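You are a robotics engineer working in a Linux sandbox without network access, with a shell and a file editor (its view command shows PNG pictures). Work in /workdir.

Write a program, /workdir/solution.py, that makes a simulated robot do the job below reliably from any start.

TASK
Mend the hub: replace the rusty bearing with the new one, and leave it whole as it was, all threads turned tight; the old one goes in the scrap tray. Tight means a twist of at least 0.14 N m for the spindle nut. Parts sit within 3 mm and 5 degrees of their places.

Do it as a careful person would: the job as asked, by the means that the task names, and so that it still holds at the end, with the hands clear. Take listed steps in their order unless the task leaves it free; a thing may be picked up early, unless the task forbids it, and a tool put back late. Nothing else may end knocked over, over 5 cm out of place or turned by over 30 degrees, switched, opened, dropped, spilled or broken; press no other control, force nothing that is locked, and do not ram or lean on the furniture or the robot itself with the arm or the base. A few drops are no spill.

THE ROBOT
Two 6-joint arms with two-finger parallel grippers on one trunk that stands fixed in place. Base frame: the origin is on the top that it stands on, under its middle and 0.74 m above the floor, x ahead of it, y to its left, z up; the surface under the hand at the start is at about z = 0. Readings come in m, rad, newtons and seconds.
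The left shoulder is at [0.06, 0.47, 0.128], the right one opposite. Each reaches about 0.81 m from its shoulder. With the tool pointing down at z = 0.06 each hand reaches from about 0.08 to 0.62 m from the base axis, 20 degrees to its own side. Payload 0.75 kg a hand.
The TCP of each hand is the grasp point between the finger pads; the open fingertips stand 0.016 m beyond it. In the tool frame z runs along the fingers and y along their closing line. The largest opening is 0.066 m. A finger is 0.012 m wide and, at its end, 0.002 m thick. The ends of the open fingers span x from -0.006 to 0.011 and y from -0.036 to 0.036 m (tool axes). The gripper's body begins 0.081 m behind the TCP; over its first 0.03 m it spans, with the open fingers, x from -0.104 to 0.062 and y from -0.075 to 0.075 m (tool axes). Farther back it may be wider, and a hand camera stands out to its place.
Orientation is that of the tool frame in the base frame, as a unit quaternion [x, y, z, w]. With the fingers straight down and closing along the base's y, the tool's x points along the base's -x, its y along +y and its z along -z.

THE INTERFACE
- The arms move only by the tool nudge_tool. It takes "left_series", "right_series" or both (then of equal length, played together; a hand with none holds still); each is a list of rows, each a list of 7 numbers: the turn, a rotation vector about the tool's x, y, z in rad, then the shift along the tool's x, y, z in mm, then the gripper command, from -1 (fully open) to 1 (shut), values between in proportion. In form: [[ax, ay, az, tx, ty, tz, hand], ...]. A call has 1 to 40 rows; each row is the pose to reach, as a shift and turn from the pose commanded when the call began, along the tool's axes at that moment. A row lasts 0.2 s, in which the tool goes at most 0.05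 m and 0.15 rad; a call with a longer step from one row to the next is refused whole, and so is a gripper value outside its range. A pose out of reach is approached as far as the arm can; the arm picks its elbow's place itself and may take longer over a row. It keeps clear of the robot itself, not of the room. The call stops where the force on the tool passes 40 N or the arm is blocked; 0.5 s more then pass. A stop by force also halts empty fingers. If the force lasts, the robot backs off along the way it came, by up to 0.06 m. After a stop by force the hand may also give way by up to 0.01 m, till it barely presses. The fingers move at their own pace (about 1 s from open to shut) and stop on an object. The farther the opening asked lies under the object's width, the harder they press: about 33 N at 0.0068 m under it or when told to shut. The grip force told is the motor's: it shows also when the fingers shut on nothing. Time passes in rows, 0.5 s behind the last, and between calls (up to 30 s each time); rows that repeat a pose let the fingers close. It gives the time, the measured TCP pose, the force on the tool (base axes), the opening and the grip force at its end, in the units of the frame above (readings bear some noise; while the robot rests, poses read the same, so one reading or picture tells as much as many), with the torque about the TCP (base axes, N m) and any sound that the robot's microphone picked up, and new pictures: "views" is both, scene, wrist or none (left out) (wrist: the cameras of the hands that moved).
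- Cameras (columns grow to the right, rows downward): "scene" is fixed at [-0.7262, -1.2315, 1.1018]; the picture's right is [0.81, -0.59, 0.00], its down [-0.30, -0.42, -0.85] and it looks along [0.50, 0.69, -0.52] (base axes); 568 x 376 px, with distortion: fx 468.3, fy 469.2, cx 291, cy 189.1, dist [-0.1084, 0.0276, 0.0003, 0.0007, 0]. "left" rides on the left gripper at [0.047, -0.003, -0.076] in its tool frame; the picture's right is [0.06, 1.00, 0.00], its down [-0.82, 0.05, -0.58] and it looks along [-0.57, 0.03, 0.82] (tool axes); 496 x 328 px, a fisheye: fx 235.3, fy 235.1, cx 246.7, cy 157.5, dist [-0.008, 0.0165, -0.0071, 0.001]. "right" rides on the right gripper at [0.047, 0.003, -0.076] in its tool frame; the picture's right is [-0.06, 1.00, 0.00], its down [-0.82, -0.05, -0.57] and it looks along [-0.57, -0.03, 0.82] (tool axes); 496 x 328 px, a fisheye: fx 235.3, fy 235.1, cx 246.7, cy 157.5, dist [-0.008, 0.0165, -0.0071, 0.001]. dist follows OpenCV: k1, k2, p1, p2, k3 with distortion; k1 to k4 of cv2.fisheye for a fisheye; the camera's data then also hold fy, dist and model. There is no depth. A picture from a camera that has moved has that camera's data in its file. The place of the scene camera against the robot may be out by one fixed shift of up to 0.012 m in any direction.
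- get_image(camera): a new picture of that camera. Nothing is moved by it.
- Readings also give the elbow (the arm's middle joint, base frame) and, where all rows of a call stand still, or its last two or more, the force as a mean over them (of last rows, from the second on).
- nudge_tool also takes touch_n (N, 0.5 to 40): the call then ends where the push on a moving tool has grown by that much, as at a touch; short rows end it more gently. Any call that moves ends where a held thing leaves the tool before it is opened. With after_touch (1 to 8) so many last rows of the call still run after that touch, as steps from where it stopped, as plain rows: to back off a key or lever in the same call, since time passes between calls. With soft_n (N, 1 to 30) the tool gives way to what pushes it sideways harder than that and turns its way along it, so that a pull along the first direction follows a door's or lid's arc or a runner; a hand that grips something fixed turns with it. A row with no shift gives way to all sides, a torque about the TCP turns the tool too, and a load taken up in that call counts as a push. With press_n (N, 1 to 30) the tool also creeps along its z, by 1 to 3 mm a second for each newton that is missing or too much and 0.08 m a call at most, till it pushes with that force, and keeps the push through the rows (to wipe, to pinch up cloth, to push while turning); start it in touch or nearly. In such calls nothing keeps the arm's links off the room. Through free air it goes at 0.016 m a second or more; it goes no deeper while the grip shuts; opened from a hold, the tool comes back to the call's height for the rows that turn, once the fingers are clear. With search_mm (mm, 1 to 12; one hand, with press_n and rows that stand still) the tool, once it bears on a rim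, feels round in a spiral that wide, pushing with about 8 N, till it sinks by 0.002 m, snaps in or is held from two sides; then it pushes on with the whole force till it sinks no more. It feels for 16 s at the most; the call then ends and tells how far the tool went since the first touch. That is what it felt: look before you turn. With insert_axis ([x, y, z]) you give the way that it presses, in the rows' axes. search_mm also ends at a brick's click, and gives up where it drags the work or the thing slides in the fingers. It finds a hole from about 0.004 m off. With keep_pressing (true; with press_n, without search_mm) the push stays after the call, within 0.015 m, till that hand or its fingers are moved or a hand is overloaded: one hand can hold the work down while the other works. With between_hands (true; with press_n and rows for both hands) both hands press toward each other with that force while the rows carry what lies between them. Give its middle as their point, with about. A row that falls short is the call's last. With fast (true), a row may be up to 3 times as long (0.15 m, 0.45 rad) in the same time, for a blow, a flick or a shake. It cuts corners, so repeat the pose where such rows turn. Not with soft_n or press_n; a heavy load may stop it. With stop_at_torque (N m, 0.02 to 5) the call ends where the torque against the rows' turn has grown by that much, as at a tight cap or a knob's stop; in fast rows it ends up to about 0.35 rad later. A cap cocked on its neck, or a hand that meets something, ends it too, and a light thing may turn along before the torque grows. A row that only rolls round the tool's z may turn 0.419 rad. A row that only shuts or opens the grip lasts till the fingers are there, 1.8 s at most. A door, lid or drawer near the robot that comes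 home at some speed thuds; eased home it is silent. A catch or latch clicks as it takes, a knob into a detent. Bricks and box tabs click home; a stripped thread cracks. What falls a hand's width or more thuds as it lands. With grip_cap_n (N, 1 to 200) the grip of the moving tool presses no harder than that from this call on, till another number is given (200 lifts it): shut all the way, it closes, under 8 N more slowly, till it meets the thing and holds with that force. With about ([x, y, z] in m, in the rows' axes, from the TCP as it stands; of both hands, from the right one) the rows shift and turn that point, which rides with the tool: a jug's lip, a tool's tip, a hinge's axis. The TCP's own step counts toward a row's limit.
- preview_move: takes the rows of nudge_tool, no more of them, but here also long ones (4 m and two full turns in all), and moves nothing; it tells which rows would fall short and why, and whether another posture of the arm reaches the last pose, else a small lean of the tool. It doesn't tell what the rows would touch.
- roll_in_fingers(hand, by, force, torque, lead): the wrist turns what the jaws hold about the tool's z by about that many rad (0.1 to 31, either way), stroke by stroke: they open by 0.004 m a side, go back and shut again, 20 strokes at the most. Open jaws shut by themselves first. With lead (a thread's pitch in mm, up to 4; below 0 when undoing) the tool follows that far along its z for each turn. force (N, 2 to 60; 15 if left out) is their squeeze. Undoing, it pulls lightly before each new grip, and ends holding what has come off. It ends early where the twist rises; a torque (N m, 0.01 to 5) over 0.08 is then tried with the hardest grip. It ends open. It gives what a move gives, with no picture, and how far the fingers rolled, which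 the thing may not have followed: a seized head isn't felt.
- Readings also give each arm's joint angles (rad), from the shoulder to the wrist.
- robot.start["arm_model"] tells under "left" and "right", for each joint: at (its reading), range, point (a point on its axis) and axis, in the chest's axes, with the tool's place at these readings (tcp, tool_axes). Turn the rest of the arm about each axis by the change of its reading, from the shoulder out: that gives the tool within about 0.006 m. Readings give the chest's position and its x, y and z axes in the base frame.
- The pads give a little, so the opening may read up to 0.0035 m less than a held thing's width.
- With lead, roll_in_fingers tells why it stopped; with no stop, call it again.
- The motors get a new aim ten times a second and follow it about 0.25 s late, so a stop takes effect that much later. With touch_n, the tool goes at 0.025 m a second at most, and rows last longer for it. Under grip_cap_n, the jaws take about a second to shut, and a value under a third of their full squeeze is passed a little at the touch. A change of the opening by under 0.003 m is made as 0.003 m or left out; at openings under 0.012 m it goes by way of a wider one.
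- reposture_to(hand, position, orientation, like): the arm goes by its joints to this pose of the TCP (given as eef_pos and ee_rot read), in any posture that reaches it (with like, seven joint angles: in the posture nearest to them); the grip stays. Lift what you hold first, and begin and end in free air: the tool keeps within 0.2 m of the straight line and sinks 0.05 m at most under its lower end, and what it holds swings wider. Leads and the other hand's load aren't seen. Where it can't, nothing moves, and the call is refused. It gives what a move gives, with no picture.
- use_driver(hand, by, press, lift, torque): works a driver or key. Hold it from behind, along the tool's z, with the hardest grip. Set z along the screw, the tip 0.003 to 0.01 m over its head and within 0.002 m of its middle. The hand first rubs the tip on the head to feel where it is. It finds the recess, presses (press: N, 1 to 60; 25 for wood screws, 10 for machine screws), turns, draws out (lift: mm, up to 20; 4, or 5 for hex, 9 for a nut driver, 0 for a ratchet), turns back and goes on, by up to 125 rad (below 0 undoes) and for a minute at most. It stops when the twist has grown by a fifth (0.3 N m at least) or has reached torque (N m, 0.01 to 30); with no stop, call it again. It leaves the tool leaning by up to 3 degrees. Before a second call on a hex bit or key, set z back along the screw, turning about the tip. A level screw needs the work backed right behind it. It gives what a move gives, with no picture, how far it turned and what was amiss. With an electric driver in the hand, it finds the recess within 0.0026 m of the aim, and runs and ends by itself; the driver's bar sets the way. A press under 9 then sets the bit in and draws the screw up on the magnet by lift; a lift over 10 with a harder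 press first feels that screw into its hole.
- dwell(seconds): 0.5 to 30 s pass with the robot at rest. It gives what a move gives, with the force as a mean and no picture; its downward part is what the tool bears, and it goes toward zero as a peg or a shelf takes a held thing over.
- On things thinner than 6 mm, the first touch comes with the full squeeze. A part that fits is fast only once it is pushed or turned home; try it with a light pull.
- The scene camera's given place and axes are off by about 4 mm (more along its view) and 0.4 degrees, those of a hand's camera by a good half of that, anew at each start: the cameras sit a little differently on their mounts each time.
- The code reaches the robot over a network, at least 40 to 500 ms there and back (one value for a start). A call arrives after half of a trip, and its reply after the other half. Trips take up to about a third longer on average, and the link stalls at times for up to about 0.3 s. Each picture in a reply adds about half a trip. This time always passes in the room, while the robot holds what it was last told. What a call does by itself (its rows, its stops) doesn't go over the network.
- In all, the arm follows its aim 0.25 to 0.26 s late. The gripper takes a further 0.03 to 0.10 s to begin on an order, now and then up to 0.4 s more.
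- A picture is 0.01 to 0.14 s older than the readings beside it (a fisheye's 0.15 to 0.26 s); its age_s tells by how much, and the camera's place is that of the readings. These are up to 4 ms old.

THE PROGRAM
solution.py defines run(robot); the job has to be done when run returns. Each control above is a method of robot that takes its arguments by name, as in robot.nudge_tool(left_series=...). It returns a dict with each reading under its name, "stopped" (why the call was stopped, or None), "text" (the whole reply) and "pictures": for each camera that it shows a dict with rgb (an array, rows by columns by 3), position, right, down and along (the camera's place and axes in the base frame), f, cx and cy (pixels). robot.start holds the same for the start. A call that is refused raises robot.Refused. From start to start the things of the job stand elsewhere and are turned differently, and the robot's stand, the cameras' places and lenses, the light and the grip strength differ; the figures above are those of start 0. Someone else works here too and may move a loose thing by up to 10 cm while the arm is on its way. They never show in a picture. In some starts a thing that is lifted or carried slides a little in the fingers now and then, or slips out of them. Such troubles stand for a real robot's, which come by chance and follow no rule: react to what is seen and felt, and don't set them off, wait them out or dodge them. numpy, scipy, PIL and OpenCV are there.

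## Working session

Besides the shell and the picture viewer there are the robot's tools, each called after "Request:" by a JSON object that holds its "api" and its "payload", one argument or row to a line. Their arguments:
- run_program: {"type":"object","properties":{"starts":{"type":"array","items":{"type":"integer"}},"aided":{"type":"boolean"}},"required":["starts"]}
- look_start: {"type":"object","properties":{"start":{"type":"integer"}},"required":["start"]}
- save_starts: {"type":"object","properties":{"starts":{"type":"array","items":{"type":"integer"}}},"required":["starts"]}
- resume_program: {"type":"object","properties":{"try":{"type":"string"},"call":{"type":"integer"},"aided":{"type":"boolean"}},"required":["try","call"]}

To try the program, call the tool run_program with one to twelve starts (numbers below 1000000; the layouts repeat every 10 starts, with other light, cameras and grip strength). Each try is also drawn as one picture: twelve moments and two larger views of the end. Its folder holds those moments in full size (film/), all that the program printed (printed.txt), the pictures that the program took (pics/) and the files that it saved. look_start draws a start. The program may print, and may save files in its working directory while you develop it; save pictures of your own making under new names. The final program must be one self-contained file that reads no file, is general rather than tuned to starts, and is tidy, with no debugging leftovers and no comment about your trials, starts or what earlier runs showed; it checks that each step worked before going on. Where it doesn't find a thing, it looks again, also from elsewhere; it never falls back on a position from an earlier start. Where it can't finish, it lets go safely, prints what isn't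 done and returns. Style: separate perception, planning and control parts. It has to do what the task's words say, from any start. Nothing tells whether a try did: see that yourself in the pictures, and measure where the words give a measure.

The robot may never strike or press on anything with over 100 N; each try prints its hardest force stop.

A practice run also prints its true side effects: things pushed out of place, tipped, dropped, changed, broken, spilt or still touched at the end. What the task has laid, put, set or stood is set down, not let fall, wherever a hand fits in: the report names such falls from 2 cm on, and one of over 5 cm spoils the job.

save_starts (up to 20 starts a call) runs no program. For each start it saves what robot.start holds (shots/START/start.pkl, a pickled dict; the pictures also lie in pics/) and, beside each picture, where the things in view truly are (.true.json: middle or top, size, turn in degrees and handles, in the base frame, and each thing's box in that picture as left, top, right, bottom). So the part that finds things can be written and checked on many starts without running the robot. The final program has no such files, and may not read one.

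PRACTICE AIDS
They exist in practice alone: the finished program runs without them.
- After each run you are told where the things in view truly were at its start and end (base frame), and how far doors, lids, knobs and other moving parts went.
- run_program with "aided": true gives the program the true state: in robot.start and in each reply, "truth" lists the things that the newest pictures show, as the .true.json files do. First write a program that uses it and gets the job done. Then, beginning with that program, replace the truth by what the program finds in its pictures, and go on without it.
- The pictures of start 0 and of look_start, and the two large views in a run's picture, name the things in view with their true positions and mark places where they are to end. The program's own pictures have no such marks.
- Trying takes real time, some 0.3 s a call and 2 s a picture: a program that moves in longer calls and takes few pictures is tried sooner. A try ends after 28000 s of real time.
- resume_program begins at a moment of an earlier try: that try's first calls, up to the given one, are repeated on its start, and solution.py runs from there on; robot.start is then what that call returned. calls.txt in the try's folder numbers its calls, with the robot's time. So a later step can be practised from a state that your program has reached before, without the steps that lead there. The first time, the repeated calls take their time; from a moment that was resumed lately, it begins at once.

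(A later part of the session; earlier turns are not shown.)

View /workdir/tmp/m.png

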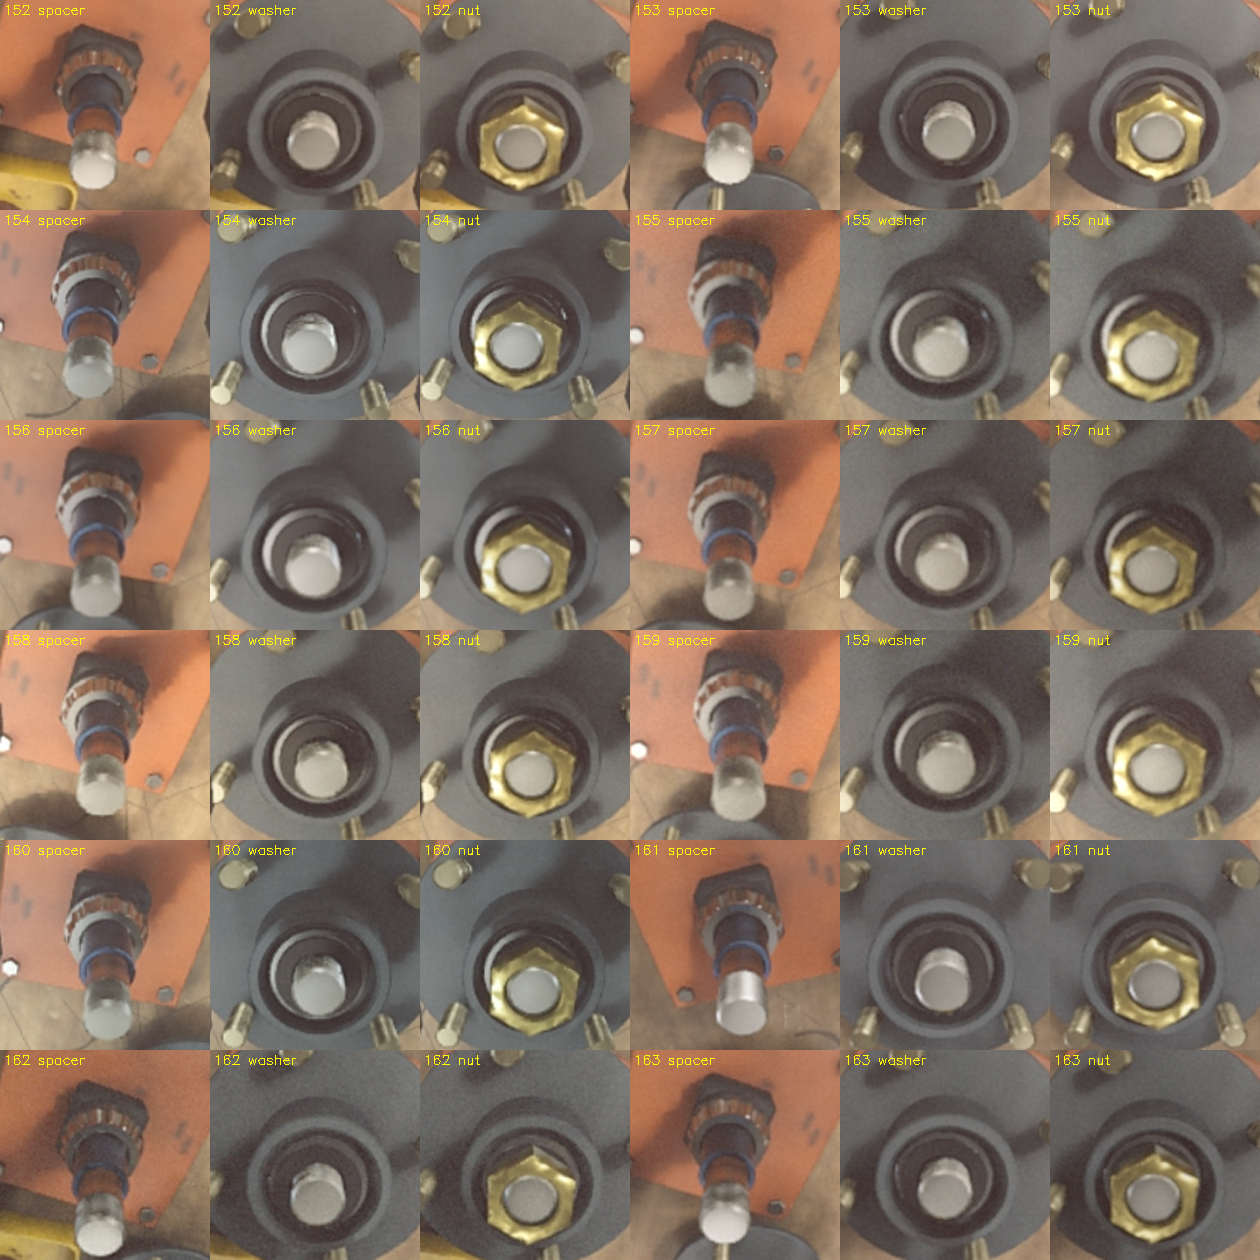

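```bash
cd /workdir && cmp solution.py runs/106_start163/solution.py && cmp solution.py runs/104_start128/solution.py && echo "same as tested"; grep -n -i "truth\|open(\|pickle\|imwrite\|imread\|sleep\|debug\|trial\|SAB\b" solution.py; grep -n "^import\|^from\|print(\|^ *#" solution.py; wc -l solution.py
```

```text
same as tested
6:from contextlib import suppress
7:from dataclasses import dataclass, field, replace
8:from functools import cached_property, partial
9:from itertools import chain, product
11:import cv2
12:import numpy as np
13:from scipy.spatial.transform import Rotation
18:# ---------------------------------------------------------------- geometry
111:# -------------------------------------------------------------- perception
744:# ---------------------------------------------------------------- planning
1081:# ----------------------------------------------------------------- control
2130:# --------------------------------------------------------------------- job
2171:                print(f"Mishap: {trouble}.")
2307:            print("Not done:", "; ".join(words for words, _, _ in steps[index:]))
2309 solution.py
```

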